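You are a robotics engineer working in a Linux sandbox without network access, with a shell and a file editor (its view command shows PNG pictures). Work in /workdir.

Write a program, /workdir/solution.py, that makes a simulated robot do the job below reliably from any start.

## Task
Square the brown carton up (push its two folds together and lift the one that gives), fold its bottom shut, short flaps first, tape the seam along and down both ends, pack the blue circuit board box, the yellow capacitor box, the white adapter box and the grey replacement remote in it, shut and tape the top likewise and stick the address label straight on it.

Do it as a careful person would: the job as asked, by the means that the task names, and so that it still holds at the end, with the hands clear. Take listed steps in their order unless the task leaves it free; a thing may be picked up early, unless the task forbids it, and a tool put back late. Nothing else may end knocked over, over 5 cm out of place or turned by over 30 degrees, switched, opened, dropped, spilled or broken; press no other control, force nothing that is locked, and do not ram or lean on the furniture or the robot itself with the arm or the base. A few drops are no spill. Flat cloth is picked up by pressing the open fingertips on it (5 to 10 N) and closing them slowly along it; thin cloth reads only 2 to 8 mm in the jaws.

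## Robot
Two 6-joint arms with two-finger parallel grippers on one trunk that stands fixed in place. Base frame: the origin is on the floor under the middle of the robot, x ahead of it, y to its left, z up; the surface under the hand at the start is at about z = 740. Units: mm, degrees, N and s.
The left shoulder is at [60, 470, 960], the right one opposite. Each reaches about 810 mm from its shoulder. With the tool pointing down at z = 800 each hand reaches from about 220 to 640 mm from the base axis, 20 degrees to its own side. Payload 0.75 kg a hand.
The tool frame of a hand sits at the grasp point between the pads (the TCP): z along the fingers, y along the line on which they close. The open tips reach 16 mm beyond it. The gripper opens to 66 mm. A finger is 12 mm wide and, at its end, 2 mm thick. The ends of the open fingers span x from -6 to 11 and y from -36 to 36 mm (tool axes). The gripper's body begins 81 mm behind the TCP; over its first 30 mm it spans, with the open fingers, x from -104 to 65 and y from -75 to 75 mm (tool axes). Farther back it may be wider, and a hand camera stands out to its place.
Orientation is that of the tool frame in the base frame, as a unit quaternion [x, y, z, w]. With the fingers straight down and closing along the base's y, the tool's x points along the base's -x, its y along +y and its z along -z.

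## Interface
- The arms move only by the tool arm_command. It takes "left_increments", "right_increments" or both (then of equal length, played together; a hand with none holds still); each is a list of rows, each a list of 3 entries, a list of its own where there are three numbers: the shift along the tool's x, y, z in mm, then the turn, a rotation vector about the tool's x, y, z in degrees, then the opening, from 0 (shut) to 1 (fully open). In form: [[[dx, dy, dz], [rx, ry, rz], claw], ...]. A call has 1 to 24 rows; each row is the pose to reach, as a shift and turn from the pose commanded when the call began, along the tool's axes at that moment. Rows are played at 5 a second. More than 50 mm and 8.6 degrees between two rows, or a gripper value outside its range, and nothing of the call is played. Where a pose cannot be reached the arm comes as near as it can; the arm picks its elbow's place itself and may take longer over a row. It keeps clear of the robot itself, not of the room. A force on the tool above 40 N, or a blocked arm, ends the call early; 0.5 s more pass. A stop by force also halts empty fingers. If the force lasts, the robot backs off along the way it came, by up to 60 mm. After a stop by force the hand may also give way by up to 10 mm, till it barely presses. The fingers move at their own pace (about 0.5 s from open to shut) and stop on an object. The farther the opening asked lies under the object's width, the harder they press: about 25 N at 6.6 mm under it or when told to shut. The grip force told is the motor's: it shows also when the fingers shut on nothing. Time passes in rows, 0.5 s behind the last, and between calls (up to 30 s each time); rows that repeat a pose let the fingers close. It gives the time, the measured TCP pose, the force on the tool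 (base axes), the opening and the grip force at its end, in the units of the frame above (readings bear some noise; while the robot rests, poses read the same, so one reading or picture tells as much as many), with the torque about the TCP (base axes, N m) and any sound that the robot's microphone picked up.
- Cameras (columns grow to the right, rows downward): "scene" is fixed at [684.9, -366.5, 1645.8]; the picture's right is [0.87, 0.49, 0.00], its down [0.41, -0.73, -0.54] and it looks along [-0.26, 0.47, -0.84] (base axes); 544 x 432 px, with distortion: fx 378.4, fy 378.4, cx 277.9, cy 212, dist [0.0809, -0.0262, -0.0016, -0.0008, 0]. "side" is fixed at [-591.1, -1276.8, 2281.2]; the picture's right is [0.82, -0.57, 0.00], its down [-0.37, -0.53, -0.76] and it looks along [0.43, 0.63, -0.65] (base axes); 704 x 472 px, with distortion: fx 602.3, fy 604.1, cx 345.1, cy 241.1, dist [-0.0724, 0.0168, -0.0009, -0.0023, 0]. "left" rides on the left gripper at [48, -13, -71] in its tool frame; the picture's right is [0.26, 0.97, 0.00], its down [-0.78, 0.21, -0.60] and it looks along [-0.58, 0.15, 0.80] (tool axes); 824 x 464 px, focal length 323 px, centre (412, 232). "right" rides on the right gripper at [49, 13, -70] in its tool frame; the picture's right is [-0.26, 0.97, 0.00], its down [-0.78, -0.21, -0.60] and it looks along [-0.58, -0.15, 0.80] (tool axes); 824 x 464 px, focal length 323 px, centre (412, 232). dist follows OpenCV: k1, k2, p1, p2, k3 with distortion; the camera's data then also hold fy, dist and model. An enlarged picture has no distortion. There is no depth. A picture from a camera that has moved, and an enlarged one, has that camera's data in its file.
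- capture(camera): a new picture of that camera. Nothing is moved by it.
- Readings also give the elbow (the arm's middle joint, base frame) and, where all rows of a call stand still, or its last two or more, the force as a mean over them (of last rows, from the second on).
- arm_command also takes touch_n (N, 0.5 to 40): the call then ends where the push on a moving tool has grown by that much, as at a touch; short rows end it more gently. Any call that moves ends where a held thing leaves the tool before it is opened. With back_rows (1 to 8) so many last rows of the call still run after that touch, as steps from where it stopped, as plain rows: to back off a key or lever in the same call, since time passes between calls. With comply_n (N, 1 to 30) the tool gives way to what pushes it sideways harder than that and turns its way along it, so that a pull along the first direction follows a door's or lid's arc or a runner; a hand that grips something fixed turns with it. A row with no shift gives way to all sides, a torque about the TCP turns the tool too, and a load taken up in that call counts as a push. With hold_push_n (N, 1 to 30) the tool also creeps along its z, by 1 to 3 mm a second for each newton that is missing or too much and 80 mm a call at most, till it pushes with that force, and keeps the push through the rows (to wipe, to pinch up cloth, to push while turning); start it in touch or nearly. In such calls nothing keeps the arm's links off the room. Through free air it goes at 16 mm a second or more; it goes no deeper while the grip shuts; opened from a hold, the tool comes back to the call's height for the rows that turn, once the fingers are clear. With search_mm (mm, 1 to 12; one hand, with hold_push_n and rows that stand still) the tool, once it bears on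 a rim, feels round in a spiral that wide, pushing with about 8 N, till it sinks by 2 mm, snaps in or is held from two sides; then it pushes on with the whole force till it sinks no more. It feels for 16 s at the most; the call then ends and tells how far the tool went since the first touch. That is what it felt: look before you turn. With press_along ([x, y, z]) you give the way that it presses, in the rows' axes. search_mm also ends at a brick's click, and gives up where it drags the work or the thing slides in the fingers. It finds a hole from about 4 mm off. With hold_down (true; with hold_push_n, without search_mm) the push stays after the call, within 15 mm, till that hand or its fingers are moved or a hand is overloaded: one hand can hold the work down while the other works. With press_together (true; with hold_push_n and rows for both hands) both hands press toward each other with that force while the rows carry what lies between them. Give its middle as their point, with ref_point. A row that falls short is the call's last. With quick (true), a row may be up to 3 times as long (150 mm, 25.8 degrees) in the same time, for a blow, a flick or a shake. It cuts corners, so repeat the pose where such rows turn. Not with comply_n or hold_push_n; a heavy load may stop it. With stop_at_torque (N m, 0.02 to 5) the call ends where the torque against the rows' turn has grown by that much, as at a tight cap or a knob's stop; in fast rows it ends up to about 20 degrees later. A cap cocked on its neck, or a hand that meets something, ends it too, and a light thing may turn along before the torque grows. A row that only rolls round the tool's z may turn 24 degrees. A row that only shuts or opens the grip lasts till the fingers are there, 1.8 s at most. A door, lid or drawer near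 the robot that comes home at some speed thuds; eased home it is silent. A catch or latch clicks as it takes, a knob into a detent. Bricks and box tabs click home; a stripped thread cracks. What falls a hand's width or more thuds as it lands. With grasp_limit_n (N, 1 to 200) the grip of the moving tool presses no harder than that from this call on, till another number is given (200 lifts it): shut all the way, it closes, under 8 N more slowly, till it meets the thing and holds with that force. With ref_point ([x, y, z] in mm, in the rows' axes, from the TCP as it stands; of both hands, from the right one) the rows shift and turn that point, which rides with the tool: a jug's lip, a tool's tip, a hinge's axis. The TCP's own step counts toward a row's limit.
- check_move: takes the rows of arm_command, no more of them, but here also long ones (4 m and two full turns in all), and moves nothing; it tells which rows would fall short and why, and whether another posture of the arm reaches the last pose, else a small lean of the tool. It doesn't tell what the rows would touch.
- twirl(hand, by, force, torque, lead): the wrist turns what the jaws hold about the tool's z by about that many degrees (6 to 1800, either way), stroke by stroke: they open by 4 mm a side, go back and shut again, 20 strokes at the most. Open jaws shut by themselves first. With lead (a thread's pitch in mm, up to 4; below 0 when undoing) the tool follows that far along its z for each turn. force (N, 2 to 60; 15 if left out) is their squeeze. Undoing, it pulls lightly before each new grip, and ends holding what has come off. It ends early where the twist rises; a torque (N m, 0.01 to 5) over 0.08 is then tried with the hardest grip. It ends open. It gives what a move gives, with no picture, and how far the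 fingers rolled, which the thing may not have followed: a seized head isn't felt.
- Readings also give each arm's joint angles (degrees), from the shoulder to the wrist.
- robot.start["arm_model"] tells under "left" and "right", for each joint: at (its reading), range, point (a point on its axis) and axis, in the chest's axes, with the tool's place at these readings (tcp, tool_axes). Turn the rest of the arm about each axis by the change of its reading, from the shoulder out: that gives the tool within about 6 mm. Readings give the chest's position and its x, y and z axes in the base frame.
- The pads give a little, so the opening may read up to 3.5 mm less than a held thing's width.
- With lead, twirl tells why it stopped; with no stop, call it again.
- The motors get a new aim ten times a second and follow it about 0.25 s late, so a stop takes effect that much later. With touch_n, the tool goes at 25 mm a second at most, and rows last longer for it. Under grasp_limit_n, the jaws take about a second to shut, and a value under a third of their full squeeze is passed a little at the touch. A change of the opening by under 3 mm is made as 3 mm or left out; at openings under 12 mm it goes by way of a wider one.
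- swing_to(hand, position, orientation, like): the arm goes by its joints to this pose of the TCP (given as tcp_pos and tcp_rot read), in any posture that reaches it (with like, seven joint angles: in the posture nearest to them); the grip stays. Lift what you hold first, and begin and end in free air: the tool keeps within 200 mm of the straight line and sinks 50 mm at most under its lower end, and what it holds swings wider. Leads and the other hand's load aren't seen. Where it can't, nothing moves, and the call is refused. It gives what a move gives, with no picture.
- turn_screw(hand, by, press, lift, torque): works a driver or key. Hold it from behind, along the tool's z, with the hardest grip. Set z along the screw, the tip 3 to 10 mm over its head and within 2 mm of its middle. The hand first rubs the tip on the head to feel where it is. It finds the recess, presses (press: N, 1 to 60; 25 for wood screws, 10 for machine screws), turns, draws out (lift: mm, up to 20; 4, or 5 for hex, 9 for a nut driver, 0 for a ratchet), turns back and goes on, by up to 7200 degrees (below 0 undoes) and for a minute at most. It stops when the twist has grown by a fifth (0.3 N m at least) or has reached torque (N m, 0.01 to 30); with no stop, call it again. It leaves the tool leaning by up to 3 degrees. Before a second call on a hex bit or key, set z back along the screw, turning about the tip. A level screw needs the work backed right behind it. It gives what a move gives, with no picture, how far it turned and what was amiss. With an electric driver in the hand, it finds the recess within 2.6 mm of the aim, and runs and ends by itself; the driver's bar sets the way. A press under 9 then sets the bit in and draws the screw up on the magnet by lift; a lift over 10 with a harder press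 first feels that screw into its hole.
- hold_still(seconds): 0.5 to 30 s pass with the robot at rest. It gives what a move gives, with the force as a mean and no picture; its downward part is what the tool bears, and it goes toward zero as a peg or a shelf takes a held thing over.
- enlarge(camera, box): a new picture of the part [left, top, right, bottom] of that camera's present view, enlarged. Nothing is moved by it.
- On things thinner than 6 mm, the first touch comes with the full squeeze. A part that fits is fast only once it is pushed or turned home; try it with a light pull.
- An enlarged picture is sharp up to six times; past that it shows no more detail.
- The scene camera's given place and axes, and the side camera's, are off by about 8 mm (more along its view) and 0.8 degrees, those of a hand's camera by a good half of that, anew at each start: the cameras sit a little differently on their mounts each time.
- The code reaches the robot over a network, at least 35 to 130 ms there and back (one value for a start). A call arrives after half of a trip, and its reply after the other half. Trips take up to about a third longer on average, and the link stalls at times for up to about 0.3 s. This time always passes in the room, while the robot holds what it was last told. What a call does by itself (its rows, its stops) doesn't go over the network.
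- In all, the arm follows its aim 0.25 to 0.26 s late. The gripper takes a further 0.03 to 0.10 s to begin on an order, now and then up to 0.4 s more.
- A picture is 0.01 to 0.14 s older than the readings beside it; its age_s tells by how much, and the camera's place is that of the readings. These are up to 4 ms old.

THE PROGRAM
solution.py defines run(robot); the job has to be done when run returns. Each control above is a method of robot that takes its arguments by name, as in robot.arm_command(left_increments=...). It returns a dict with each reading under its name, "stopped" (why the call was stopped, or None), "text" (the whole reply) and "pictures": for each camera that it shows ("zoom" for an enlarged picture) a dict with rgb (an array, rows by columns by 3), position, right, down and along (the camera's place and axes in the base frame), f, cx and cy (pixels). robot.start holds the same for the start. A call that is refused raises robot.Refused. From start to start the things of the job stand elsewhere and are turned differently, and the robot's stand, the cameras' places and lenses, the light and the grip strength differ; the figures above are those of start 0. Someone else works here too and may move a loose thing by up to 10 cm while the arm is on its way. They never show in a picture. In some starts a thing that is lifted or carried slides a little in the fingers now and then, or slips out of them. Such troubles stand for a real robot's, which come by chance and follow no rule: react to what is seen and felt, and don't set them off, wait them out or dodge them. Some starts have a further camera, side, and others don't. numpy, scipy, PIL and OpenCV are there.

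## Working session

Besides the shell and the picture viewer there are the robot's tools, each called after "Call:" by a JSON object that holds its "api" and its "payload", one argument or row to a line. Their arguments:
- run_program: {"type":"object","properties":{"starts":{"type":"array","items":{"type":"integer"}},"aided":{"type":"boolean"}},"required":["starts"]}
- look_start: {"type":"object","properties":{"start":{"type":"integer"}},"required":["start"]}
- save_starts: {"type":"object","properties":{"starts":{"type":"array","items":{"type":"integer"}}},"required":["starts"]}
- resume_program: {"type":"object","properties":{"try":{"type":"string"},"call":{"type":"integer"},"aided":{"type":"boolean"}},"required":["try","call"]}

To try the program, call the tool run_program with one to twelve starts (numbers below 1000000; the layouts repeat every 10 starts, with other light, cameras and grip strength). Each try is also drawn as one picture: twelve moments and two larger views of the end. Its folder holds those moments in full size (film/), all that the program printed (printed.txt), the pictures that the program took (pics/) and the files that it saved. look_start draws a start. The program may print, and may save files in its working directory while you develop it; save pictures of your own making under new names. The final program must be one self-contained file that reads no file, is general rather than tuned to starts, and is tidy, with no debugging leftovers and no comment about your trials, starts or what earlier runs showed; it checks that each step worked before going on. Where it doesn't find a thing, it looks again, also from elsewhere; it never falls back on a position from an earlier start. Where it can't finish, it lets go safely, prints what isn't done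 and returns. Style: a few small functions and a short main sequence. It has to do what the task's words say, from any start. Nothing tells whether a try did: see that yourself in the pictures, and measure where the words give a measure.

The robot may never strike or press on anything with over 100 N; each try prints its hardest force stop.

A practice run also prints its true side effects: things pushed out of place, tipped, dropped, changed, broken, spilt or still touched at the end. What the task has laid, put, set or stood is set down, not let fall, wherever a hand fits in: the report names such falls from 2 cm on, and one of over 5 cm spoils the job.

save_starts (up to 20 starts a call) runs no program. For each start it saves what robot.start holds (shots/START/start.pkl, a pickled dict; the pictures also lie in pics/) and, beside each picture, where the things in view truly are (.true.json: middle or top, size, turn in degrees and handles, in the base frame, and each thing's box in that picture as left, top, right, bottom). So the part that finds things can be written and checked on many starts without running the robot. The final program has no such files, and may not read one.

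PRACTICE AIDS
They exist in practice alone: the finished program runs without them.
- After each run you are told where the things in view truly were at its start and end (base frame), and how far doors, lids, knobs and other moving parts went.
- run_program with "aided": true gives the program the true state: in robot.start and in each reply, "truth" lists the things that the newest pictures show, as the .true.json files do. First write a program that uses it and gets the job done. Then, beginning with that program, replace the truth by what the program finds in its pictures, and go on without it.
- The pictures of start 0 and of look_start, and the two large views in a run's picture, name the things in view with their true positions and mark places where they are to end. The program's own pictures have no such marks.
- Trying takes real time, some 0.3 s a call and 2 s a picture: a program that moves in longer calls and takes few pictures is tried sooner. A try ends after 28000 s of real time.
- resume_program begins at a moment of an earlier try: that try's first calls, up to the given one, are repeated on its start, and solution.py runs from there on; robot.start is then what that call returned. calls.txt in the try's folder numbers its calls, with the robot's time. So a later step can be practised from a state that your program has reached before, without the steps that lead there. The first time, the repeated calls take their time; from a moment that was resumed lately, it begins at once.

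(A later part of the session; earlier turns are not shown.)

```bash
cd /workdir/dev && cat src/5_carton.py
```

```text
# ---------------------------------------------------------------- squaring the carton

OPEN, SHUT, SPLAYED = (0,) * 4, (90,) * 4, (-30, -30, -45, -45)
FLAT_PLACE, SQUARE_PLACE = vec(440, 125), vec(440, 35)
WORK_PLACE, PACK_PLACE, LABEL_PLACE = vec(402, -62, -25), vec(388, 26, -20), vec(450, 125, 0)    # x, y and heading
ON_LEGS, UPRIGHT = TABLE + 177, TABLE + 102                                                      # heights of the rim


def see_lying(bot, shear, doubt, height_doubt=1):
    """The middle of the wall that the carton lies on, the direction of its left fold, its opening and its seen height."""
    def shape(v):
        C = turn(Z * (v[3] - 180)) @ turn(X * 90)
        return carton_shape(v[:3] + C @ heading(v[4]) * 75 + Z * 2.5, C, v[4], OPEN, OPEN)
    for _ in tries('the carton is not seen lying on the table', 2):
        views = views_of(bot, vec(440, 80, 790), 280)
        guesses = lattice(range(320, 561, 40), range(-40, 321, 40), [TABLE], (70, 90, 110), [shear])
        v, quality = cover(views, shape, guesses, (20, 20, height_doubt, 8, doubt))
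        seen('lying', v, quality, views, shape(v))
        if quality > 0.6:
            return vec(v[0], v[1], TABLE), heading(v[3]), v[4], v[2]
        rest(bot)


def level_bench(bot):
    """The flat carton, with nothing of its colour beside it, tells the height of the bench."""
    bot.level(see_lying(bot, 2, 0.5, 4)[3] - TABLE)


def lay_out_flat(bot):
    """Slide the flat carton under the left fingertips to where both its folds are free."""
    for _ in tries('the flat carton does not slide', 4):
        c, u = see_lying(bot, 2, 0.5)[:2]
        if norm(c[:2] - FLAT_PLACE) < 22:
            return c, u
        first, last = (tips(vec(*point, TABLE + 12), leaning(-u, 10), 1, -Z * 9) for point in (c[:2], FLAT_PLACE))
        bot.travel('left', lifted(first, 20))
        bot.settle('left')
        bot.go('left', first, step=6)
        bot.go('left', last, step=15)
        bot.go('left', lifted(last, 5), lifted(last, 60))
        rest(bot)


def edges(point, toward, lean, push=None):
    """Open fingertips whose heels are level with a point and whose leading edges are over it."""
    R = leaning(toward, lean)
    return tips(point + Z * 12 * sin(lean) + R[:, 0] * 6, R, 0.8, push)


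def fold_stop(c, u, shear, force=0, down=0):
    """The left fingertips on the table with their edges in the left fold, leaning as far as the wall needs."""
    return edges(c + u * 107 + Z * 4 * (down == 0), -u, max(17, shear - 43), -u * force - Z * down)


def open_carton(bot):
    """Push the two folds together and lift the right one, which gives."""
    def lifter(shear, force, down=0):
        below = np.interp(shear, (20, 60), (0, 9))
        fold = c - u * (107 + 150 * cos(shear)) + Z * (150 * sin(shear) - 5 - below)
        return edges(fold, u, lean, u * force - Z * down)

    def raising(*angles):
        forces = np.interp(angles, (7, 10, 20, 45), (14 + k, 19 + k, 14 + k, 8))
        bot.both(*[(fold_stop(c, u, a, force, 4 + k), lifter(a, force)) for a, force in zip(angles, forces)], step=6)

    for k in tries('the flat carton does not open', 6):
        if see_lying(bot, 15, 20)[2] > 15:
            return
        (c, u), lean = lay_out_flat(bot), (32, 6)[k % 2]
        right, c = lifter(2, 0, 3), c + u * 11
        left, right = fold_stop(c, u, 2, 0, 6), right._replace(p=right.p - u * 12)
        bot.travel('left', lifted(left, 20))
        bot.travel('right', lifted(right, 20))
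        bot.settle('left', 'right')
        bot.both((left, right), (left, lifter(2, 1, 3)), (fold_stop(c, u, 2, 13 + k, 5 + k), lifter(2, 13 + k, 2)), step=4)
        probe('push')
        raising(7, 8, 10, 10, 20, 30, 42)
        probe('lift')
        gives = norm(np.subtract(*[p + R @ (-6, 0, TIP) for p, R in map(bot.pose, SHOULDER)])) < 358
        if gives:
            raising(*range(48, 85, 6))
            probe('up')
        bot.go('right', *[lifted(lifter(a, 0), 0) for a in (range(80, 29, -10) if gives else (20, 4))], step=15)
        left, right = bot.arm['left'].p, bot.arm['right'].p
        bot.both((Way(left + u * 10 + Z * 15), Way(right - u * 30 + Z * 10)), (Way(left + u * 20 + Z * 150), Way(right - u * 70 + Z * 120)))
        rest(bot)


def fork(c, u, shear, force=0, down=0, bite=20, back=0):
    """The open right jaws astride the raised fold, one fingertip on the wall below it; at a bite of 36 the other is on top."""
    z, up, wall = u * cos(55) - Z * sin(55), u * sin(55) + Z * cos(55), Z * sin(shear) - u * cos(shear)
    fold, slope = c - u * 112 + Z * 2 + wall * 150, max(shear, 55)
    lower = fold + (u * cos(slope) - Z * sin(slope)) * bite / sin(max(shear, 90))
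    push = (u * sin(shear) + Z * cos(shear)) * force - wall * down
    return tips(lower + up * JAWS / 2 - z * back, frame(z, np.cross(up, z)), 1, push)


def square_carton(bot):
    """The walls spring back, so they are held well past square until they stay square."""
    for _ in tries('the carton does not stay square', 5):
        c, u, shear, _ = see_lying(bot, 60, 25)
        if shear > 86:
            return c, u, shear
        left, right = fold_stop(c + u * 14, u, shear), fork(c - u * 15, u, shear)
        bot.travel('right', fork(c - u * 15, u, shear, back=70))
        bot.travel('left', lifted(left, 25))
        bot.settle('left', 'right')
        bot.both((left, right), (fold_stop(c, u, shear), fork(c, u, shear)), step=8)
        c, u = vec(*SQUARE_PLACE, TABLE), Y
        bot.both((fold_stop(c, u, shear + 5, 3), fork(c, u, shear + 5, 3)), step=12, swing=3)
        bot.both(*[(fold_stop(c, u, a, force), fork(c, u, a, force, force * 0.8))
                   for a in np.linspace(shear + 5, 88, 14) for force in [min(10, (a - shear) / 3)]])
        probe('88')
        if bot.above('right') > 9:
            raise Trouble('the carton lifts instead of opening')
        bot.go('right', fork(c, u, 88, 10, 18, 36), step=5)
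        probe('90')
        bot.shift('left', u * 20 + Z * 8, u * 120 + Z * 150)
        bot.go('right', *[fork(c, u, a, 9, np.interp(a, (100, 135), (18, 10)), 36) for a in range(93, 136, 3)])
        probe('135')
        bot.wait(75)
        bot.go('right', *[fork(c, u, a, bite=36) for a in range(130, 79, -5)], fork(c, u, 80, back=60))
        rest(bot)


class Box:
    """The standing carton: x runs to its far end, y to its left side, and heights count from the rim."""

    def __init__(self, place, rim, flaps=None, quality=None):
        self.place, self.rim, self.flaps, self.quality = place, rim, flaps, quality
        self.axes = turn(Z * place[2])
        self.x, self.y = self.axes.T[:2]

    def at(self, x, y, z):
        return vec(*self.place[:2], self.rim) + self.axes @ (x, y, z)

    def covers(self, p):
        return (abs((p - self.at(0, 0, 0)) @ self.axes)[:2] < (140, 110)).all()

    def poke(self, x, y, z, toward, lean, claw=0, push=None):
        return tips(self.at(x, y, z), leaning(heading(self.place[2] + toward), lean), claw, push)

    def flap(self, k, angle, radius, off, aside=0):
        """A point off the outer face of a flap, and the direction from there into the flap."""
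        out = (X, -X, Y, -Y)[k]
        along, face = Z * cos(angle) - out * sin(angle), out * cos(angle) + Z * sin(angle)
        point = (out * 110 if k < 2 else out * 75 + Z * 4) + along * radius + face * off + np.cross(Z, out) * aside
        return point, -self.axes @ face


def fit_box(bot, *flaps):
    """The standing carton about where it was left, given one or more guesses at the angles of its upper flaps."""
    def shape(v):
        return carton_shape(vec(v[0], v[1], bot.rim - HEIGHT / 2), turn(Z * v[2]), v[3], v[4:], OPEN if bot.rim == ON_LEGS else SHUT)
    views = views_of(bot, vec(*bot.place[:2], bot.rim - 30), 240)
    v, quality = cover(views, shape, [(*bot.place, 90, *angles) for angles in flaps], (30, 30, 10, 3, 15, 15, 15, 15))
    seen('box', v, quality, views, shape(v))
    return Box(v[:3], bot.rim, v[4:], quality)


def see_box(bot, *flaps):
    for _ in tries('the carton is not seen standing', 2):
        rest(bot)
        box = fit_box(bot, *flaps)
        if box.quality > 0.6:
            bot.place = box.place
            return box


def tip_up(bot):
    """Pinch the upper bottom flap and tip the carton onto its top flaps; it sags, so the hand turns on past upright."""
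    def holding(share, angle, height, back=0):
        place = start + (WORK_PLACE + (*heading(WORK_PLACE[2] + 90)[:2] * 76, 0) - start) * share
        C = turn(Z * place[2]) @ turn(X * (90 - angle))
        return Way(vec(*place[:2], TABLE + height) + C @ ((-55, 0, 48) - pinch[:, 2] * back), C @ pinch)

    pinch = frame(X * sin(35) - Z * cos(35), -X)
    for _ in tries('the carton cannot be pinched'):
        c, u, shear = square_carton(bot)
        start = vec(*(c - u * 152 * cos(shear) + np.cross(Z, u) * 50)[:2], azimuth(-u))
        bot.travel('left', holding(0, 0, 173, 80)._replace(claw=1))
        bot.settle('left')
        bot.go('left', holding(0, 0, 153, 60), holding(0, 0, 153), Way(claw=0), Way(), Way(), Way(), step=15)
        probe('pinch')
        if bot.width('left') > 0.8:
            break
        bot.go('left', Way(claw=1), Way(), holding(0, 0, 173, 80))
    bot.go('left', *[holding(angle / 120, angle, min(153 + angle * 2, 243)) for angle in range(10, 121, 10)], step=20, swing=4)
    probe('hang')
    bot.go('left', holding(1, 120, 186), holding(1, 90, 184), step=10, swing=3)
    probe('level')
    bot.go('left', holding(1, 90, 176), Way(claw=0.8), Way(), Way(), step=4)
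    bot.go('left', holding(1, 90, 200, 80))
    rest(bot)


def stand_up(bot):
    for _ in tries('the carton does not stand', 4):
        box = fit_box(bot, OPEN)
        if box.quality > 0.7 and max(abs(box.flaps)) < 45:
            return
        tip_up(bot)


# ---------------------------------------------------------------- flaps

def splay(bot, box, flaps, hands, to):
    """Bend two facing flaps outward, out of the hands' way; hands are each one's lean, its heading and its roll."""
    def at(angle, force=0, height=0):
        ways = []
        for k, (lean, toward, roll) in zip(flaps, hands):
            point, inward = box.flap(k, -angle, 52, np.interp(angle, (0, 60), (-16, -5)))
            R = box.axes @ frame(leaning(heading(toward), lean)[:, 2], heading(roll))
            ways.append(tips(box.at(*point) + Z * height, R, 0, -inward * force))
        return ways
    start = min(-8, -max(box.flaps[list(flaps)]))
    for side, way in zip(SHOULDER, at(start, 0, 36)):
        bot.travel(side, way, box.rim + 125)
    bot.settle('left', 'right')
    bot.both(*[at(angle, np.interp(angle, (0, 50), (0, 6))) for angle in np.linspace(start, to, 11)], step=12)
    probe('splay')
    bot.both(at(to * 0.7, 0, 5), at(to * 0.45, 0, 15), at(to * 0.45, 0, 90))


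def open_top(bot):
    for _ in tries('the top flaps do not stay open', 6):
        box = put_box(bot, PACK_PLACE, OPEN, (0, 0, -40, -40), SPLAYED)
        if max(box.flaps[2:]) > -25:
            splay(bot, box, (2, 3), ((38, -35, -110), (15, 90, 120)), 100)
        elif max(box.flaps[:2]) > -12:
            splay(bot, box, (1, 0), ((15, -55, 180), (33, 65, -135)), 70)
        else:
            return


def fold_ends(bot, box):
    """Press both short flaps in past square, as far as there is room, and keep them there until they take a set."""
    def at(angle, off=6, height=0, force=0):
        (near, inward), (far, inward2) = (box.flap(k, angle, 49, off, aside) for k, aside in ((1, 27), (0, 36)))
        toward, lean = np.interp(angle, (115, 140), (-55, -85)), np.interp(angle - height, (20, 85), (38, 20))
        return box.poke(*near + Z * height, toward, 23, push=inward * force), box.poke(*far + Z * height, 100, lean, push=inward2 * force)
    start, to = min(*box.flaps[:2], 0) - 5, 145 if bot.rim == ON_LEGS else 120
    for side, way in zip(SHOULDER, at(start, 32, 40)):
        bot.travel(side, way, box.rim + 105)
    bot.settle('left', 'right')
    bot.both(at(start, 32), *[at(angle, force=np.interp(angle - start, (20, 70), (0, 7))) for angle in np.linspace(start, to, 16)], step=12)
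    probe('ends')
    if all(bot.pose(side)[0][2] < way.p[2] for side, way in zip(SHOULDER, at(102))):
        bot.wait(90)
    bot.both(at(100, 11), at(70, 16), at(45, 21), at(45, 21, 55))


def fold_sides(bot, box, wedged):
    """Press the long flaps shut until they take a set; the hands come in past their edges.

    The light carton gives way unless it is pushed from both sides: so the flaps go down together, or one goes against
    a hand on the other wall. Where the short flaps stand too high, the right jaws wedge them down under the left flap.
    """
    def wedge(z, claw, push=None):
        return box.poke(0, -0.3 * z, z, 90, 25, claw, push)

    def at(k, angle, off=6, radius=48, force=0, down=0):
        point, inward = box.flap(k, angle, radius, off)
        lean = 58 if wedged and k == 2 else 48
        return box.poke(*point, -65 if k == 2 else 125, lean, push=inward * force - Z * down)

    def sweep(k, angles, down=3):
        return [at(k, angle, force=np.interp(angle - starts[k], (10, 70), (0, 9)), down=np.interp(angle, (20, 60), (0, down)))
                for angle in angles]

    def against(ways, down=0):
        return [Way(push=-way.push * (1, 1, 0) - Z * down) for way in ways]

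    def shut(k):
        bot.go(hands[k], beside[k], behind[k])
        probe('behind')
        bot.go(hands[k], *sweep(k, np.linspace(starts[k], 90, 14)), step=10)

    hands, starts = {2: 'left', 3: 'right'}, box.flaps - 8
    beside, behind = ({k: at(k, starts[k], 28, radius) for k in hands} for radius in (92, 48))
    bot.travel('left', beside[2], box.rim + 105)
    bot.travel('right', wedge(60, 0.6) if wedged else beside[3], box.rim + 105)
    bot.settle('left', 'right')
    if wedged:
        bot.both((behind[2], wedge(12, 0.6)), (Way(), Way(claw=1)), (Way(), Way()), step=10)
        bot.go('right', wedge(-22, 1, -Z * 6), step=4)
        probe('wedge')
        ways = sweep(2, np.linspace(starts[2], 68, 14), 5)
        bot.move({'left': ways, 'right': against(ways, 6)}, step=10)
        probe('l68')
        bot.go('right', wedge(-22, 0.3), Way(), wedge(90, 0.3), step=15)
        bot.go('left', *sweep(2, np.linspace(68, 90, 5), 5), step=10)
        bot.go('right', Way(bot.arm['right'].p - box.y * 140 + Z * 30, claw=0))
        shut(3)
    elif bot.rim == ON_LEGS and abs(starts[2] - starts[3]) > 30:
        first, second = sorted(hands, key=lambda k: starts[k])
        brace = [at(second, 0, off, radius) for off, radius in ((37, 46), (25, -9), (6, -14))]
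        bot.go(hands[second], *brace, step=10)
        bot.go(hands[first], behind[first], step=10)
        ways = sweep(first, np.linspace(starts[first], 90, 14))
        bot.move({hands[first]: ways, hands[second]: against(ways)}, step=10)
        probe('one')
        bot.go(hands[second], *brace[1::-1], step=10)
        shut(second)
    else:
        turns = np.linspace(0, 90 - min(starts[2:]), 14)
        bot.both(behind.values(), *zip(*[sweep(k, np.minimum(starts[k] + turns, 90)) for k in hands]), step=10)
    probe('both')
    if all(bot.pose(side)[0][2] < at(k, 70).p[2] for k, side in hands.items()):
        bot.wait(30)
    bot.both((at(2, 60, 16), at(3, 60, 16)), [lifted(at(k, 30, 40), 70) for k in hands])


def fold_flaps(bot):
    """Fold the short flaps and then the long ones until all are seen to stay down; returns the carton."""
    end, _, side, _ = OPEN if bot.rim == ON_LEGS else SPLAYED
    states = lattice((end, 80), (side, 50), (side, 50))[:, [0, 0, 1, 2]]
    for k in tries('the flaps do not stay folded', 6):
        box = put_box(bot, WORK_PLACE, SHUT, *states)
        ends, sides = np.split(box.flaps > 28, 2)
        if min(box.flaps[2:]) > 40:
            return box
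        if sides.any() or (k > 0 and ends.all()):
            fold_sides(bot, box, not sides.any() and (k > 1 or bot.rim == UPRIGHT))
        else:
            fold_ends(bot, box)


# ---------------------------------------------------------------- carrying

def clamp(box, z, roll, pitch, gap=0, force=0):
    """Both hands' open fingertips on the long walls, rolled about the line between them."""
    return [tips(box.at(0, side * (78 + gap), z), box.axes @ turn(Y * (roll + 20 * (side < 0))) @ frame(-side * Y, Z)
                 @ turn(-Y * pitch * np.sign(cos(roll))), 1, -side * box.y * force) for side in (1, -1)]


def close_in(bot, box, z, roll):
    for side, way in zip(SHOULDER, clamp(box, z + 40, roll, 15, 70)):
        bot.travel(side, way)
    bot.both(clamp(box, z, roll, 15, 50), clamp(box, z, roll, 15, 12))
    bot.settle('left', 'right')
    bot.both(clamp(box, z, roll, 15, 0, 12), step=4)


def draw_back(bot, box):
    bot.both(clamp(box, -42, -180, 15, 15), step=5)
    bot.both(clamp(box, -22, -180, 15, 80))


def turn_over(bot):
    if bot.rim == UPRIGHT:
        return
    box = put_box(bot, WORK_PLACE, SHUT)
    close_in(bot, box, -61, 0)
    bot.both(clamp(box, 4, 0, 15, 0, 12), step=10)
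    bot.both(*[clamp(Box(box.place + (PACK_PLACE - box.place) * k, box.rim), 4, -180 * k, 15 * abs(1 - 2 * k), 0, 12)
               for k in np.linspace(0, 1, 13)])
    probe('over')
    box, bot.place, bot.rim = Box(PACK_PLACE, UPRIGHT), PACK_PLACE, UPRIGHT
    bot.both(clamp(box, -20, -180, 15, 0, 12), step=15)
    bot.both(clamp(box, -42, -180, 15, 0, 12), step=4)
    draw_back(bot, box)


def as_reached(box):
    """The carton turned to the nearest heading at which the left hand reaches round it."""
    turned = [Box(vec(*box.place[:2], angle), box.rim) for angle in range(-30, 11)]
    wrists = [backed(clamp(other, 0, -180, 15, 70)[0], HAND).p for other in turned]
    return min(zip(turned, wrists), key=lambda pair: abs(pair[0].place[2] - box.place[2])
               + max(0, norm(pair[1] - SHOULDER['left']) - 580))[0]


def put_box(bot, place, *flaps):
    """The carton as it is seen to stand, after carrying it to its place if it was off."""
    for _ in tries('the carton cannot be carried to its place', 5):
        box = see_box(bot, *flaps)
        if norm(box.place[:2] - place[:2]) < 18 and abs(box.place[2] - place[2]) < 6:
            return box
        start, z = as_reached(box), -32 if bot.rim == ON_LEGS else -42
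        goal = Box(place + (start.place - box.place) / 2, bot.rim)
        close_in(bot, start, -42, -180)
        bot.place = place
        bot.both(*[clamp(*at, -180, 15, 0, 12) for at in ((start, z), (goal, z), (goal, -42))], step=8, swing=3)
        draw_back(bot, goal)
```

```bash
cd /workdir/dev && cat src/6_tape.py src/7_pack.py src/8_main.py
```

```text
# ---------------------------------------------------------------- taping

def roller(bot, box, x, z, lean, forth=0, down=0, aside=0):
    """The way that has the gun's roller at a place by the seam, pushing there."""
    G, push = box.axes @ np.column_stack([-Z, X, -Y]) @ turn(Z * lean), box.axes @ (forth, 0, -down)
    moment = np.cross(bot.grip[0], push @ G) - np.cross((85, 17, 0), GUN_WEIGHT * Z @ G)
    rocked = turn(-Z * np.clip(0.5 + ROCKING * moment[2], -7, 7)) @ bot.grip[1]
    return gun_way((bot.grip[0], rocked), box.at(x, aside, z + 6), G, push)


def lay_tape(bot, box):
    """Roll the tape up the far end, along the seam and down the near end, and cut it."""
    def roll(*stations):
        bot.go('right', *[roller(bot, box, *station) for station in stations], step=4, swing=2.5)

    bot.go('right', roller(bot, box, 140, 40, 14, aside=-80), roller(bot, box, 145, -20, 14), step=20)
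    feel_gun(bot)
    bot.go('right', roller(bot, box, 140, -52, 12), step=10)
    bot.settle('right')
    probe('near')
    roll((124, -52, 12), (124, -52, 12, -6), (124, -25, 13, -6, -3), (124, -2, 21, -6, -3))
    probe('far')
    feel_gun(bot)
    for k in tries('the roller does not get onto the top', 2):
        rise = 12 * k + max(0, 5 - bot.above('right'))
        roll((121, 15 + rise, 22, -3, -3), (110, 17 + rise, 20, -1), (106, 12, 17, 0, 11))
        if bot.above('right') > -12:
            break
        roll((124, -2, 21, -6, -3))
    probe('corner')
    roll((42, 12, 17, -1, 11))
    probe('along')
    feel_gun(bot)
    bot.shift('left', Z * 30, Z * 70 + box.y * 120)
    roll((10, 12, 18, -1, 11), (-25, 12, 27, -1, 10))
    bot.go('left', box.poke(30, 78, 38, -65, 45), box.poke(30, 48, 23, -65, 45))
    bot.go('left', box.poke(30, 48, 8, -65, 45, push=-Z * 15), step=5)
    roll((-102, 12, 45, -1, 8), (-108, 15, 50, -1, 2), (-135, 14, 55))
    feel_gun(bot)
    roll((-135, -16, 55))
    bot.settle('right')
    probe('edge')
    roll((-123, -17, 55))
    probe('touch')
    roll((-123, -18, 55, 6))
    probe('press')
    roll((-123, -46, 55, 6))
    probe('down')
    roll((-130, -48, 40, 3), (-134, -50, 16, 3))
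    probe('cut')
    roll((-148, -45, 14))
    bot.go('right', roller(bot, box, -200, -10, 35, aside=-170))
    bot.shift('left', Z * 50)


def shows_tape(view, box, start, direction, length):
    """Whether the face of the carton is redder in its middle than at both sides, nearly all along a stretch."""
    red = view.sample(view.colours(), grid(start - box.y * 60, box.y, direction * 2, 121, length // 2))[..., 1]
    note('tape', np.percentile(red[:, 48:73].mean(1) - np.c_[red[:, :18], red[:, -18:]].mean(1), (0, 15, 50, 100)) * 100)
    seen('tape', (0,), 0, [view], {0: [grid(start - box.y * 60, box.y * 120, direction * length, 2, 2).reshape(-1, 3)]})
    return np.mean(red[:, 48:73].mean(1) - np.c_[red[:, :18], red[:, -18:]].mean(1) > 0.018) > 0.85


def is_taped(bot):
    """Look at the seam from above, and at each end from beside it."""
    box = see_box(bot, SHUT)
    found = [any([shows_tape(view, box, box.at(-100, 0, 4), box.x, 200) for view in views_of(bot, box.at(0, 0, 0), 140)])]
    for side, end in zip(SHOULDER, (-1, 1)):
        wall = box.at(112 * end, 0, -14)
        bot.travel(side, watching(box.at(180 * end, -90 * end, 45), wall))
        found.append(shows_tape(bot.look(side, wall, 90), box, wall, -Z, 32))
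    rest(bot)
    return all(found)


def shut_and_tape(bot):
    """The left fingers hold both long flaps down, astride the seam, while the right hand works the gun."""
    clear_gun_away(bot)
    box = fold_flaps(bot)
    bot.travel('left', box.poke(-75, 0, 100, 0, 40, 1), box.rim + 115)
    bot.settle('left')
    bot.go('left', *[box.poke(-75, 0, z, 0, 40, claw, -Z * force)
                     for z, claw, force in ((60, 1, 0), (38, 1, 9), (25, 0.85, 15), (13, 0.7, 20))], step=6)
    probe('straddle')
    fetch_gun(bot)
    lay_tape(bot, box)
    park_gun(bot)
    if not is_taped(bot):
        raise Trouble('the tape is not seen all along the seam and down both ends')


# ---------------------------------------------------------------- packing

BENCH = {'left': [(450, 470), (560, 470), (340, 470), (450, 300), (450, 130)],
         'right': [(470, -290), (560, -290), (360, -290), (450, -150)]}
OPEN_BENCH = {'left': vec(400, 330), 'right': vec(430, -260)}
WALL, TIGHT = 615, -8
FINGERS = lattice((-22, 0, 22), (-58, 58), [-40])    # their outer faces, where they pass the feeder's top
BODY = vec((-104, 0, -97), (65, 0, -76), (0, -75, -90), (0, 75, -90))


def see_thing(bot, thing, p, radius):
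    """Look for a thing about a place. The label's feeder is not to be taken for a box, and a plain top matches too easily."""
    view, feeder, plain = bot.look(thing.side, p, 80 + radius), None, len(thing.marks) == 1
    if thing in (BLUE_BOX, YELLOW_BOX, WHITE_BOX) or plain:
        feeder = bot.feeder[0] + np.vstack([lattice((-62, 0), (-43, 43), [0]), lattice((-33, 85), (-58, 58), [0])]) @ bot.feeder[1].T
    p, angle, likeness = find(view, thing, p, radius, feeder) if view else (p, 0, 0)
    return p, angle, likeness - 0.22 * plain


def sightings(bot, *things):
    """Look over the bench from one place after another, and yield what seems to lie where, the likeliest first."""
    side = things[0].side
    for spot in BENCH[side] * 2:
        bot.travel(side, watching(vec(spot[0] - 130, spot[1] * 0.9, 1030), vec(*spot, things[0].top)))
        found = [(thing, *see_thing(bot, thing, vec(*spot, thing.top), 200)) for thing in things]
        for thing, p, angle, likeness in sorted(found, key=lambda sighting: -sighting[3]):
            if likeness > 0.4 and p[1] < WALL and not Box(bot.place, bot.rim).covers(p):
                yield thing, p, angle
    raise Missing(f'the {things[0].name} is nowhere to be had')


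def tumbled(thing):
    """A thing as it may lie after a fall: on its back or on its side, with no print on top."""
    length, width, colour = thing.marks[0][2:]
    on_back = thing._replace(marks=thing.marks[:1], fine=False)
    return on_back, on_back._replace(top=TABLE + width, marks=[(0, 0, length, thing.top - TABLE, colour)])


def see_feeder(bot):
    for _, p, _ in sightings(bot, LABEL):
        bot.travel('left', watching(p + (-130, -20, 170), p), 960)
        p, angle, likeness = see_thing(bot, LABEL, p, 60)
        if likeness > 0.72:
            bot.feeder = vec(*p[:2], (2 * p[2] + LABEL.top) / 3), frame(Z, heading(angle) * np.sign(cos(angle)))
            return bot.feeder


def bite(thing):
    return min(15, thing.top - TABLE - 6)


def wall_gap(way):
    return WALL - (way.p + BODY @ way.R.T)[:, 1].max()


def clearance(bot, way):
    """How far the open fingers stay from the label and its feeder, and the hand's body from the wall at the bench's end."""
    spots = (way.p + FINGERS @ way.R.T - bot.feeder[0]) @ bot.feeder[1][:, :2]
    gaps = [(abs(spots - middle) - half).max(1).min() for middle, half in (((0, 0), (57, 38)), ((26, 0), (59, 60)))]
    return min(*gaps, wall_gap(way))


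def grasping(bot, thing, p, angle):
    """The jaws across a thing, off its middle or leaning only to keep clear; the hand's bulk is away from the wall."""
    along = heading(angle) * -np.sign(cos(angle + 60 * (thing.side == 'left')))
    ways = [tips(vec(*p[:2], thing.top - bite(thing)) + along * off, frame(-Z, along) @ turn(X * lean), 1)
            for lean in (0, -6, 6, -12, 12, -18, 18) for off in (0, -12, 12, -24, 24)]
    return max(ways, key=lambda way: min(clearance(bot, way), 6))


def hovering(way, p, height):
    """On the way down to a thing at p, with the hand's camera over it as far as the wall allows."""
    ahead = (height - 35) / 3 + (height > 35) * ((p - way.p) @ way.R[:, 0])
    way = Way(backed(way, height).p + way.R[:, 0] * ahead, way.R, 1)
    return way._replace(p=way.p + Y * min(0, wall_gap(way)))


def follow(bot, thing, p, angle):
    """Come down on a thing in stages, looking anew at each, and from higher up again if it is not where it was.

    Returns its place and heading, or None if it is lost.
    """
    for stage, height in enumerate((150, 70, 35, 70, 70)):
        way = grasping(bot, thing, p, angle)
        if clearance(bot, way) < -45 or Box(bot.place, bot.rim).covers(p):
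            break
        bot.travel(thing.side, hovering(way, p, height if clearance(bot, way) > TIGHT else max(height, 80)), 850)
        bot.settle(thing.side)
        spot, turned, likeness = see_thing(bot, thing, vec(*p[:2], thing.top), 110)
        if likeness > 0.5:
            moved, p, angle = norm((spot - p)[:2]) > 8, spot, turned
            if stage > 1 and not moved:
                return p, angle
        elif height > 35:
            break
    return None


def holds(bot, thing):
    return -6 < bot.width(thing.side) - thing.marks[0][3] < 8


def take(bot, thing, way):
    """Lower the jaws round a thing and lift it; tells whether they hold it."""
    side, arm = thing.side, bot.arm[thing.side]
    with contextlib.suppress(Trouble):
        bot.go(side, backed(way, arm.p[2] - way.p[2]), way, step=10)
    if norm(bot.pose(side)[0] - way.p) < 10:
        bot.grasp(side)
    probe('grasp', thing.name[:4])
    if holds(bot, thing):
        arm.source = way
        bot.lifted.add(thing.name)
    else:
        bot.grasp(side, 1)
    bot.go(side, backed(way, 80)._replace(claw=None), step=12)
    return arm.source is not None


def drag(bot, thing, p):
    """Draw a thing out of a tight place under the shut fingertips; returns where it should be now."""
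    side, toward = thing.side, unit(vec(*OPEN_BENCH[thing.side] - p[:2], 0))
    way = tips(vec(*p[:2], thing.top), leaning(heading(45), 20), 0, -Z * 8)
    bot.travel(side, backed(way, 30), 900)
    bot.settle(side)
    bot.go(side, way, way._replace(p=way.p + toward * 45), step=6)
    probe('drag', thing.name[:4])
    bot.shift(side, Z * 5, Z * 80, step=15)
    return p + toward * 45


def pick(bot, wanted):
    """Find a thing and lift it; returns it as it lay, and how far its middle is from the fingers."""
    for thing, *place in sightings(bot, wanted, *tumbled(wanted)):
        for _ in range(3):
            place = follow(bot, thing, *place)
            if not place:
                break
            way = grasping(bot, thing, *place)
            if clearance(bot, way) > TIGHT and take(bot, thing, way):
                return thing, (place[0] - way.p) @ way.R[:, 0]
            if not thing.fine:
                break
            place = drag(bot, thing, place[0]), place[1]


def lower(bot, side, way, above):
    """Lower what is held until it stands or is at the way; tells how far above the way it has stopped."""
    for height in (*range(above, 0, -10), -2):
        bot.go(side, lifted(way, height)._replace(claw=0), step=5)
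        if bot.above(side) > 12:
            break
    probe('down', 'box', 'remote')
    return bot.pose(side)[0][2] - way.p[2]


def let_go(bot, side):
    arm = bot.arm[side]
    bot.grasp(side, min(1, (bot.width(side) + 8) / JAWS))
    arm.source = None
    bot.shift(side, -arm.R[:, 2] * 20, -arm.R[:, 2] * 20 + Z * 50, step=12)


def lies_in(bot, box, thing):
    """Look into the carton for a thing, either way up, on the bottom or on what is packed already."""
    bot.travel(thing.side, watching(box.at(-50, 0, 170), box.at(0, 0, -60)))
    return any(see_thing(bot, kind, vec(*box.place[:2], kind.top + floor), 80)[2] > 0.55
               for kind in (thing, *tumbled(thing)) for floor in (8, 38))


def pack(bot, thing, x, floor, lean):
    """Set a thing down in the carton, crosswise from the left hand or lengthwise from the right.

    The hand leans by the given turn, so that its outer finger clears the wall.
    """
    box = put_box(bot, PACK_PLACE, SPLAYED)
    try:
        thing, off = pick(bot, thing)
    except Missing:
        if thing.name in bot.lifted and lies_in(bot, box, thing):
            return
        raise
    side, tilt = thing.side, norm(lean)
    R = box.axes @ turn(lean) @ frame(-Z, Y if side == 'left' else -X)
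    hand, axes = bot.pose(side)
    middle = hand + axes @ (off, 0, TIP - bite(thing))
    p, _, likeness = see_thing(bot, thing, middle, 25)
    off += np.clip((p - middle) @ axes[:, 0], -20, 20) * (likeness > 0.4)
    room = max(0, 120 - thing.marks[0][2]) / 2
    height = floor + (thing.top - TABLE - bite(thing)) * cos(tilt) + thing.marks[0][3] / 2 * sin(tilt)
    way = tips(box.at(x, -10 * (side == 'right'), height + TABLE - UPRIGHT) - R[:, 0] * (off - np.clip(off, -room, room)), R)
    bot.travel(side, lifted(way, 116 - floor), 960)
    bot.settle(side)
    if not holds(bot, thing):
        raise Trouble(f'the {thing.name} has left the hand')
    if lower(bot, side, way, 105 - floor) > 38:
        raise Trouble(f'the {thing.name} has caught on its way into the carton')
    let_go(bot, side)
    rest(bot)


# ---------------------------------------------------------------- label

STUCK_LABEL = LABEL._replace(top=UPRIGHT + 6, marks=[(0, 0, 120, 82, (0, 0.3, 0.4))] + LABEL.marks)
LABEL_ASIDE = -32


def pinching(point, toward, pitch, claw=None):
    return tips(point, frame(toward * cos(pitch) - Z * sin(pitch), np.cross(Z, toward)), claw)


def take_label(bot):
    """Pinch the end that stands out from the feeder and draw the label off; tells how far the hand is turned against it.

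    The forearm stays off the wall, and the hand never points straight away from its shoulder, where its wrist cannot follow.
    """
    p, axes = see_feeder(bot)
    end, along = p - axes[:, 0] * 40, azimuth(axes[:, 0])
    aim = min((a for a in range(-60, 61) if abs(a - azimuth(end - SHOULDER['left'])) > 12 and end[1] - (HAND + TIP) * sin(a) < WALL - 35),
              key=lambda a: abs(a - along))
    toward, clear = heading(aim), end - heading(aim) * 37 - heading(max(aim, 0)) * 80
    bot.travel('left', pinching(end - toward * 42 + Z * 5, toward, 12, 0.5), 880)
    bot.settle('left')
    bot.go('left', pinching(end, toward, 12), step=6)
    bot.grasp('left')
    probe('pinch', 'label')
    bot.go('left', pinching(end - toward * 7 + Z * 6, toward, 12), pinching(end - toward * 37 + Z * 15, toward, 12), step=3)
    bot.go('left', pinching(clear + Z * 50, toward, 12), pinching(clear + Z * 150, toward, 15), step=10)
    probe('off', 'label')
    return aim - along


def stick_label(bot):
    """Lay the label lengthwise on one flap, hold it down with the right hand while the left lets go, and press it on."""
    for _ in tries('the label does not get onto the carton'):
        box = put_box(bot, LABEL_PLACE, SHUT)
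        toward = heading(box.place[2] + take_label(bot))
        ways = [pinching(box.at(-38, LABEL_ASIDE, 6 + z), toward, pitch) for z, pitch in ((110, 20), (50, 17), (30, 20), (15, 25), (6, 30))]
        bot.travel('left', ways[0], 960)
        bot.settle('left')
        bot.go('left', *ways[1:], step=6)
        probe('laid', 'label')
        bot.travel('right', box.poke(15, LABEL_ASIDE, 45, 70, 55), 960)
        bot.settle('right')
        bot.go('right', box.poke(15, LABEL_ASIDE, 8, 70, 55, push=-Z * 9), step=5)
        bot.grasp('left', 0.2)
        bot.shift('left', Z * 3 - box.x * 35, step=4)
        probe('out', 'label')
        bot.shift('left', Z * 80 - box.x * 40)
        bot.shift('right', Z * 40)
        rest(bot, 'right')
        bot.travel('left', box.poke(48, LABEL_ASIDE, 40, 0, 25, 0.7), 930)
        bot.settle('left')
        for x in range(48, -49, -24):
            above = box.poke(x, LABEL_ASIDE, 20, 0, 25, 0.7)
            bot.go('left', above, box.poke(x, LABEL_ASIDE, 8, 0, 25, 0.7, -Z * 10), Way(), Way(), above, step=8)
        bot.travel('left', watching(box.at(-110, 40, 190), box.at(0, LABEL_ASIDE, 0)))
        p, angle, likeness = see_thing(bot, STUCK_LABEL, box.at(0, LABEL_ASIDE, 6), 60)
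        rest(bot)
        if likeness > 0.5:
            if abs(sin(angle - box.place[2])) > sin(8):
                raise Trouble('the label sits askew')
            return


# ---------------------------------------------------------------- the job

STEPS = [
    ('calibrate arms and cameras', calibrate),
    ('clear the tape gun away', clear_gun_away),
    ('measure the height of the bench', level_bench),
    ('open the carton', open_carton),
    ('square the carton', square_carton),
    ('stand it bottom up', stand_up),
    ('shut and tape the bottom', shut_and_tape),
    ('turn the carton over', turn_over),
    ('spread the top flaps', open_top),
    ('find the label feeder', see_feeder),
    ('pack the blue box', pack, BLUE_BOX, 0, 8, 0 * Y),
    ('pack the yellow box', pack, YELLOW_BOX, 69, 8, -20 * Y),
    ('pack the white box', pack, WHITE_BOX, -69, 8, 20 * Y),
    ('pack the remote', pack, REMOTE, 0, 41, 8 * X),
    ('shut and tape the top', shut_and_tape),
    ('put the tape gun back', return_gun),
    ('stick the label on', stick_label)]


def withdraw(bot):
    """After a mishap, put back what is still held and get both hands clear."""
    for side, arm in reversed(bot.arm.items()):
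        arm.restart(bot.angles(side), arm.sent)
        held = bot.width(side) > 12
        if side == 'right' and bot.grip and held:
            bot.shift(side, Z * 80, step=15)
            park_gun(bot)
        elif arm.source and held:
            bot.travel(side, backed(arm.source, 80)._replace(claw=0))
            lower(bot, side, arm.source, 30)
            let_go(bot, side)
        else:
            if side == 'right' and bot.grip:
                bot.gun = bot.grip = None
            arm.source, arm.weight, arm.lever = None, 0, 0 * Z
            bot.grasp(side, max(arm.claw, 0.3))
            bot.shift(side, Z * 10 - arm.R[:, 2] * 30, step=10)
    rest(bot)


def recover(bot):
    """Withdraw; if that fails again and again, leave the way out to the robot."""
    for _ in range(3):
        with contextlib.suppress(Trouble, bot.robot.Refused):
            return withdraw(bot)
    for side, way in RESTING.items():
        with contextlib.suppress(Trouble, bot.robot.Refused):
            bot.swing(side, bot.arm[side].joints(way.p, way.R))


def attempt(bot, step, *details):
    """Do a step, starting it afresh after each mishap; tells whether it is done."""
    for _ in range(4):
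        try:
            step(bot, *details)
            return True
        except (Trouble, bot.robot.Refused) as trouble:
            print(f'{step.__name__}: {trouble}')
            recover(bot)
    return False


def run(robot):
    bot = Bot(robot)
    for n, (_, *step) in enumerate(STEPS):
        if not attempt(bot, *step):
            print('Not done:', ', '.join(words for words, *_ in STEPS[n:]))
            return
    print('The carton is packed, taped and labelled.')
```

```bash
cd /workdir/dev && cat dbg.py | head -120; ls ../runs/077_start57 | head -30
```

```text
# ================================================================ development tail
import pickle, time, json, traceback
from PIL import Image
np.set_printoptions(precision=1, suppress=True, linewidth=220)
RESUME = None
say = print
def print(*a, **k):
    if globals().get('DRY'): return say(*a, **k)
    with open('log.txt', 'a') as f: say(*a, file=f, **k)
class Tap:
    def __init__(s, robot): s.r = robot; s.start = robot.start; s.Refused = robot.Refused; s.n = 0; s.truth = {}; s.fresh = {}; s.t = robot.start['time_s']; s.take(robot.start); s.views = []
    def take(s, r):
        for t in r.get('truth') or []: s.truth[t['name']] = s.fresh[t['name']] = t
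    def __getattr__(s, name):
        def call(**kw):
            r = getattr(s.r, name)(**kw); s.n += 1; s.take(r); s.t = r.get('time_s', s.t)
            if name in ('arm_command', 'swing_to', 'hold_still'):
                for l in r['text'].split('\n'):
                    if l and not l.startswith(('time_s', 'left_', 'right_', 'chest', 'elbow', 'stopped', 'left j', 'right j', 'stops so far', 'left joints', 'right joints')) and (HEAR or not l.startswith('heard: rip')): print('TXT', s.t, l[:130])
                if r['stopped']: print('STOP', s.t, r['stopped'][:130])
            return r
        return call
HEAR = False
def withdraw(bot, _w=withdraw):
    print('WITHDRAW', TAP.t, [f.name for f in traceback.extract_tb(LAST[0])][1:] if LAST else ''); probe('mishap', 'box', 'remote', 'gun', 'label')
    try: _w(bot)
    except Exception as e: print('WITHDRAW FAILED', repr(e)); raise
LAST = []
def _init(self, msg): Exception.__init__(self, msg); print('RAISE', msg, [f.name for f in traceback.extract_stack()[:-1] if f.name not in ('run', 'attempt', 'trace_move', '<module>')][-5:])
Trouble.__init__ = _init
def note(*a): print(*[np.round(v, 2) if isinstance(v, float) else v for v in a])
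def save(name, rgb): TAP.k = getattr(TAP.__class__, 'k', 0); Tap.k = Tap.__dict__.get('k', 0) + 1; Image.fromarray(rgb).save(f'{Tap.k:03d}_{name}.png')
SEEN = []
def overlay(view, shape):
    im = view.rgb.copy()
    for p in sum(shape.values(), []): cv2.polylines(im, [cv2.convexHull(np.int32(view.project(p) * 16))], True, (0, 255, 255), 1, cv2.LINE_AA, 4)
    return im
def brief(*names):
    out = []
    for n, t in TAP.fresh.items():
        if n.startswith('brown carton') and 'carton' in names:
            if n == 'brown carton': out.insert(0, f"c{vec(t['centre']).astype(int)}y{t['yaw']:.0f}t{t['tilt']}")
            elif 'now' in t and (abs(t['now']) > 3) and not (n.endswith('wall') and any(o[0] == 'w' for o in out)): out.append(f"w{180 - t['now'] if 'back' in n else t['now']:.0f}" if n.endswith('wall') else f"{n.split()[2][0]}{n.split()[3][0]}{t['now']:.0f}")
        elif any(k in n for k in names if k != 'carton') and 'centre' in t and not n.startswith(('brown carton', 'goal')): out.append(f"{n[:6]}{vec(t['centre']).astype(int)}y{t.get('yaw')}t{t.get('tilt')}")
    return ' '.join(out)
def seen(tag, v, quality, views, shape):
    if globals().get('DRY'): return
    views = [w for w in views if w]; Tap.k = Tap.__dict__.get('k', 0) + 1
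    print(f'{Tap.k} {TAP.t:.0f}s', tag, vec(v), f'q{quality:.2f}', len(views), '|', brief('carton' if tag in ('lying', 'box') else 'gun' if tag in ('gun', 'held') else re.split('[ _]', tag)[0]))
    ims = [cv2.resize(overlay(w, shape), (w.rgb.shape[1] * 432 // w.rgb.shape[0], 432)) for w in views]
    if ims: Image.fromarray(np.hstack(ims)).save(f'{Tap.k:03d}_{tag}.jpg', quality=88)
    pickle.dump((tag, v, [w.__dict__ for w in views], dict(TAP.fresh)), open(f'{Tap.k:03d}_{tag}.pkl', 'wb')); TAP.fresh = {}
PROBE = True
def probe(tag, *names, radius=230):
    if globals().get('DRY') or not PROBE: return
    TAP.fresh = {}; Tap.k = Tap.__dict__.get('k', 0) + 1; b = BOT; busy = [h for h in SHOULDER if norm(b.arm[h].p[:2] - (430, 0)) < 300] or ['left']
    v = b.look('scene', sum(b.arm[h].p for h in busy) / len(busy) * (.5, .5, .5) + vec(215, 0, 410), radius)
    if v: Image.fromarray(v.rgb).save(f'{Tap.k:03d}_{tag}.jpg', quality=88)
    print(f'{Tap.k} {TAP.t:.0f}s', tag, *[f"{h[0]}:e{(b.pose(h)[0] - b.arm[h].p).round().astype(int)}F{vec(b.reply[h + '_force']).round().astype(int)}w{b.width(h):.0f}" for h in busy], true_gun() if b.arm['right'].weight > 0 else '', brief('carton', *names)); TAP.fresh = {}
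def find(view, thing, around, radius, ignore=None, _find=find):
    p, a, q = _find(view, thing, around, radius, ignore); L, W = thing.marks[0][2:4]
    seen(thing.name + f'_r{radius}', (*p, a), q, [view], {0: [p + lattice((-L / 2, L / 2), (-W / 2, W / 2), (0,)) @ turn(Z * a).T]}); return p, a, q
def true_box():
    t = TAP.truth['brown carton']; h = (t['yaw'] + 115) % 180 - 115; c = vec(t['centre']); y = heading(h + 90)
    return c + y * 75 + Z * 57.5, turn(Z * h)
def true_gun():
    t = TAP.fresh.get('red tape gun')
    if not t: return ''
    c = vec(t['centre']); h = vec(t['handles'][0]) - c; G0 = BOT.pose('right')[1] @ BOT.grip[1].T
    def res(v):
        G = turn(v) @ G0; x = G[:, 0]; e = heading(t['yaw'])
        return [*(G @ vec(-93.6, -17.5, 0) - h), 2 * (np.degrees(np.arccos(G[2, 2])) - t['tilt']), (x[0] * e[1] - x[1] * e[0]) * 200, 0.01 * (v @ G0[:, 0])]
    G = turn(least_squares(res, np.zeros(3)).x) @ G0; o, B = true_box(); O = (c - G @ vec(-141.5, 50.5, 0) - o) @ B; g = B.T @ G
    return f"ROLLER{O.round().astype(int)} lean{azimuth((-g[2, 0], g[0, 0])):.0f} tilt{np.degrees(np.arcsin(g[2, 2])):.0f} yaw{azimuth((-g[1, 2], g[0, 2])):.0f}"
TRACE = []
def trace_move(self, ways, _move=Bot.move, **pace):
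    if not TRACE or globals().get('DRY'): return _move(self, ways, **pace)
    legs = list(zip(*ways.values()))
    for i in range(0, len(legs), TRACE[0]):
        _move(self, dict(zip(ways, zip(*legs[i:i + TRACE[0]]))), **pace); probe('t')
Bot.move = trace_move
def run(robot):
    global TAP, BOT
    TAP = Tap(robot); MARKS = []
    if RESUME and robot.start['time_s'] > 1:
        t = robot.start['time_s']; n, k0, state, truth = pickle.loads(RESUME[min(RESUME, key=lambda s: abs(s - t + 0.2) + 5 * np.abs(vec(pickle.loads(RESUME[s])[2]['reply']['right_joint angles']) - robot.start.get('right_joint angles', 0)).max() * ('right_joint angles' in robot.start))]); bot = Bot.__new__(Bot); TAP.n = n; TAP.truth = truth
        bot.__dict__.update(state); bot.robot = TAP
        bot.arm = {h: Arm(h) for h in SHOULDER}
        for h in SHOULDER: bot.arm[h].__dict__.update(state['arm'][h])
        bot.lens = {}
        for h, d in state['lens'].items(): bot.lens[h] = View.__new__(View); bot.lens[h].__dict__.update(d); bot.lens[h].rgb = bot.lens[h].picture['rgb'] = np.zeros(d['shape'], np.uint8)
    else: bot = Bot(TAP); k0 = 0
    BOT = bot
    def mark(k):
        st = {a: v for a, v in bot.__dict__.items() if a != 'robot'}; st['arm'] = {h: a.__dict__ for h, a in bot.arm.items()}; st['reply'] = {a: v for a, v in bot.reply.items() if a not in ('pictures', 'truth', 'arm_model')}
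        st['lens'] = {h: dict(f=v.f, place=v.place, axes=v.axes, shape=v.rgb.shape, picture={a: w for a, w in v.picture.items() if a != 'rgb'}) for h, v in bot.lens.items()}
        MARKS.append((k, TAP.n, pickle.dumps((TAP.n, k, st, TAP.truth)))); pickle.dump(MARKS, open('marks.pkl', 'wb'))
    try:
        for k, stage in enumerate(STAGES):
            if k >= k0:
                mark(k); print('--', k, stage[0].__name__)
                if not attempt(bot, *stage): raise Trouble('given up')
        mark(len(STAGES))
    except Trouble as e: print('TROUBLE at stage', k, TAP.t, e); say('TROUBLE at stage', k, TAP.t, e, [f.name for f in traceback.extract_tb(e.__traceback__)][1:-1])
    except Exception: say('stage', k, traceback.format_exc()[-700:])
001_gun.jpg
001_gun.pkl
002_gun.jpg
002_gun.pkl
003_lift.jpg
004_held.jpg
004_held.pkl
005_laid.jpg
006_gun.jpg
006_gun.pkl
007_lying.jpg
007_lying.pkl
008_lying.jpg
008_lying.pkl
009_lying.jpg
009_lying.pkl
010_lying.jpg
010_lying.pkl
011_push.jpg
012_lift.jpg
013_up.jpg
014_lying.jpg
014_lying.pkl
015_lying.jpg
015_lying.pkl
016_88.jpg
017_90.jpg
018_135.jpg
019_lying.jpg
019_lying.pkl
```

```bash
cd /workdir/runs && grep -n -i "roller does not\|tape is not\|STAGE\|stage" 077_start57/log.txt | cut -c1-160 | head -40; grep -n -i "tape is not" 077_start51/log.txt | cut -c1-160
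```

```text
163:RAISE the roller does not get onto the top ['_run_module_as_main', '_run_code', 'shut_and_tape', 'lay_tape', 'tries']
164:shut_and_tape: the roller does not get onto the top
205:RAISE the tape is not seen all along the seam and down both ends ['_run_module_as_main', '_run_code', 'shut_and_tape']
206:shut_and_tape: the tape is not seen all along the seam and down both ends
72:RAISE the tape is not seen all along the seam and down both ends ['_run_module_as_main', '_run_code', 'shut_and_tape']
73:shut_and_tape: the tape is not seen all along the seam and down both ends
```

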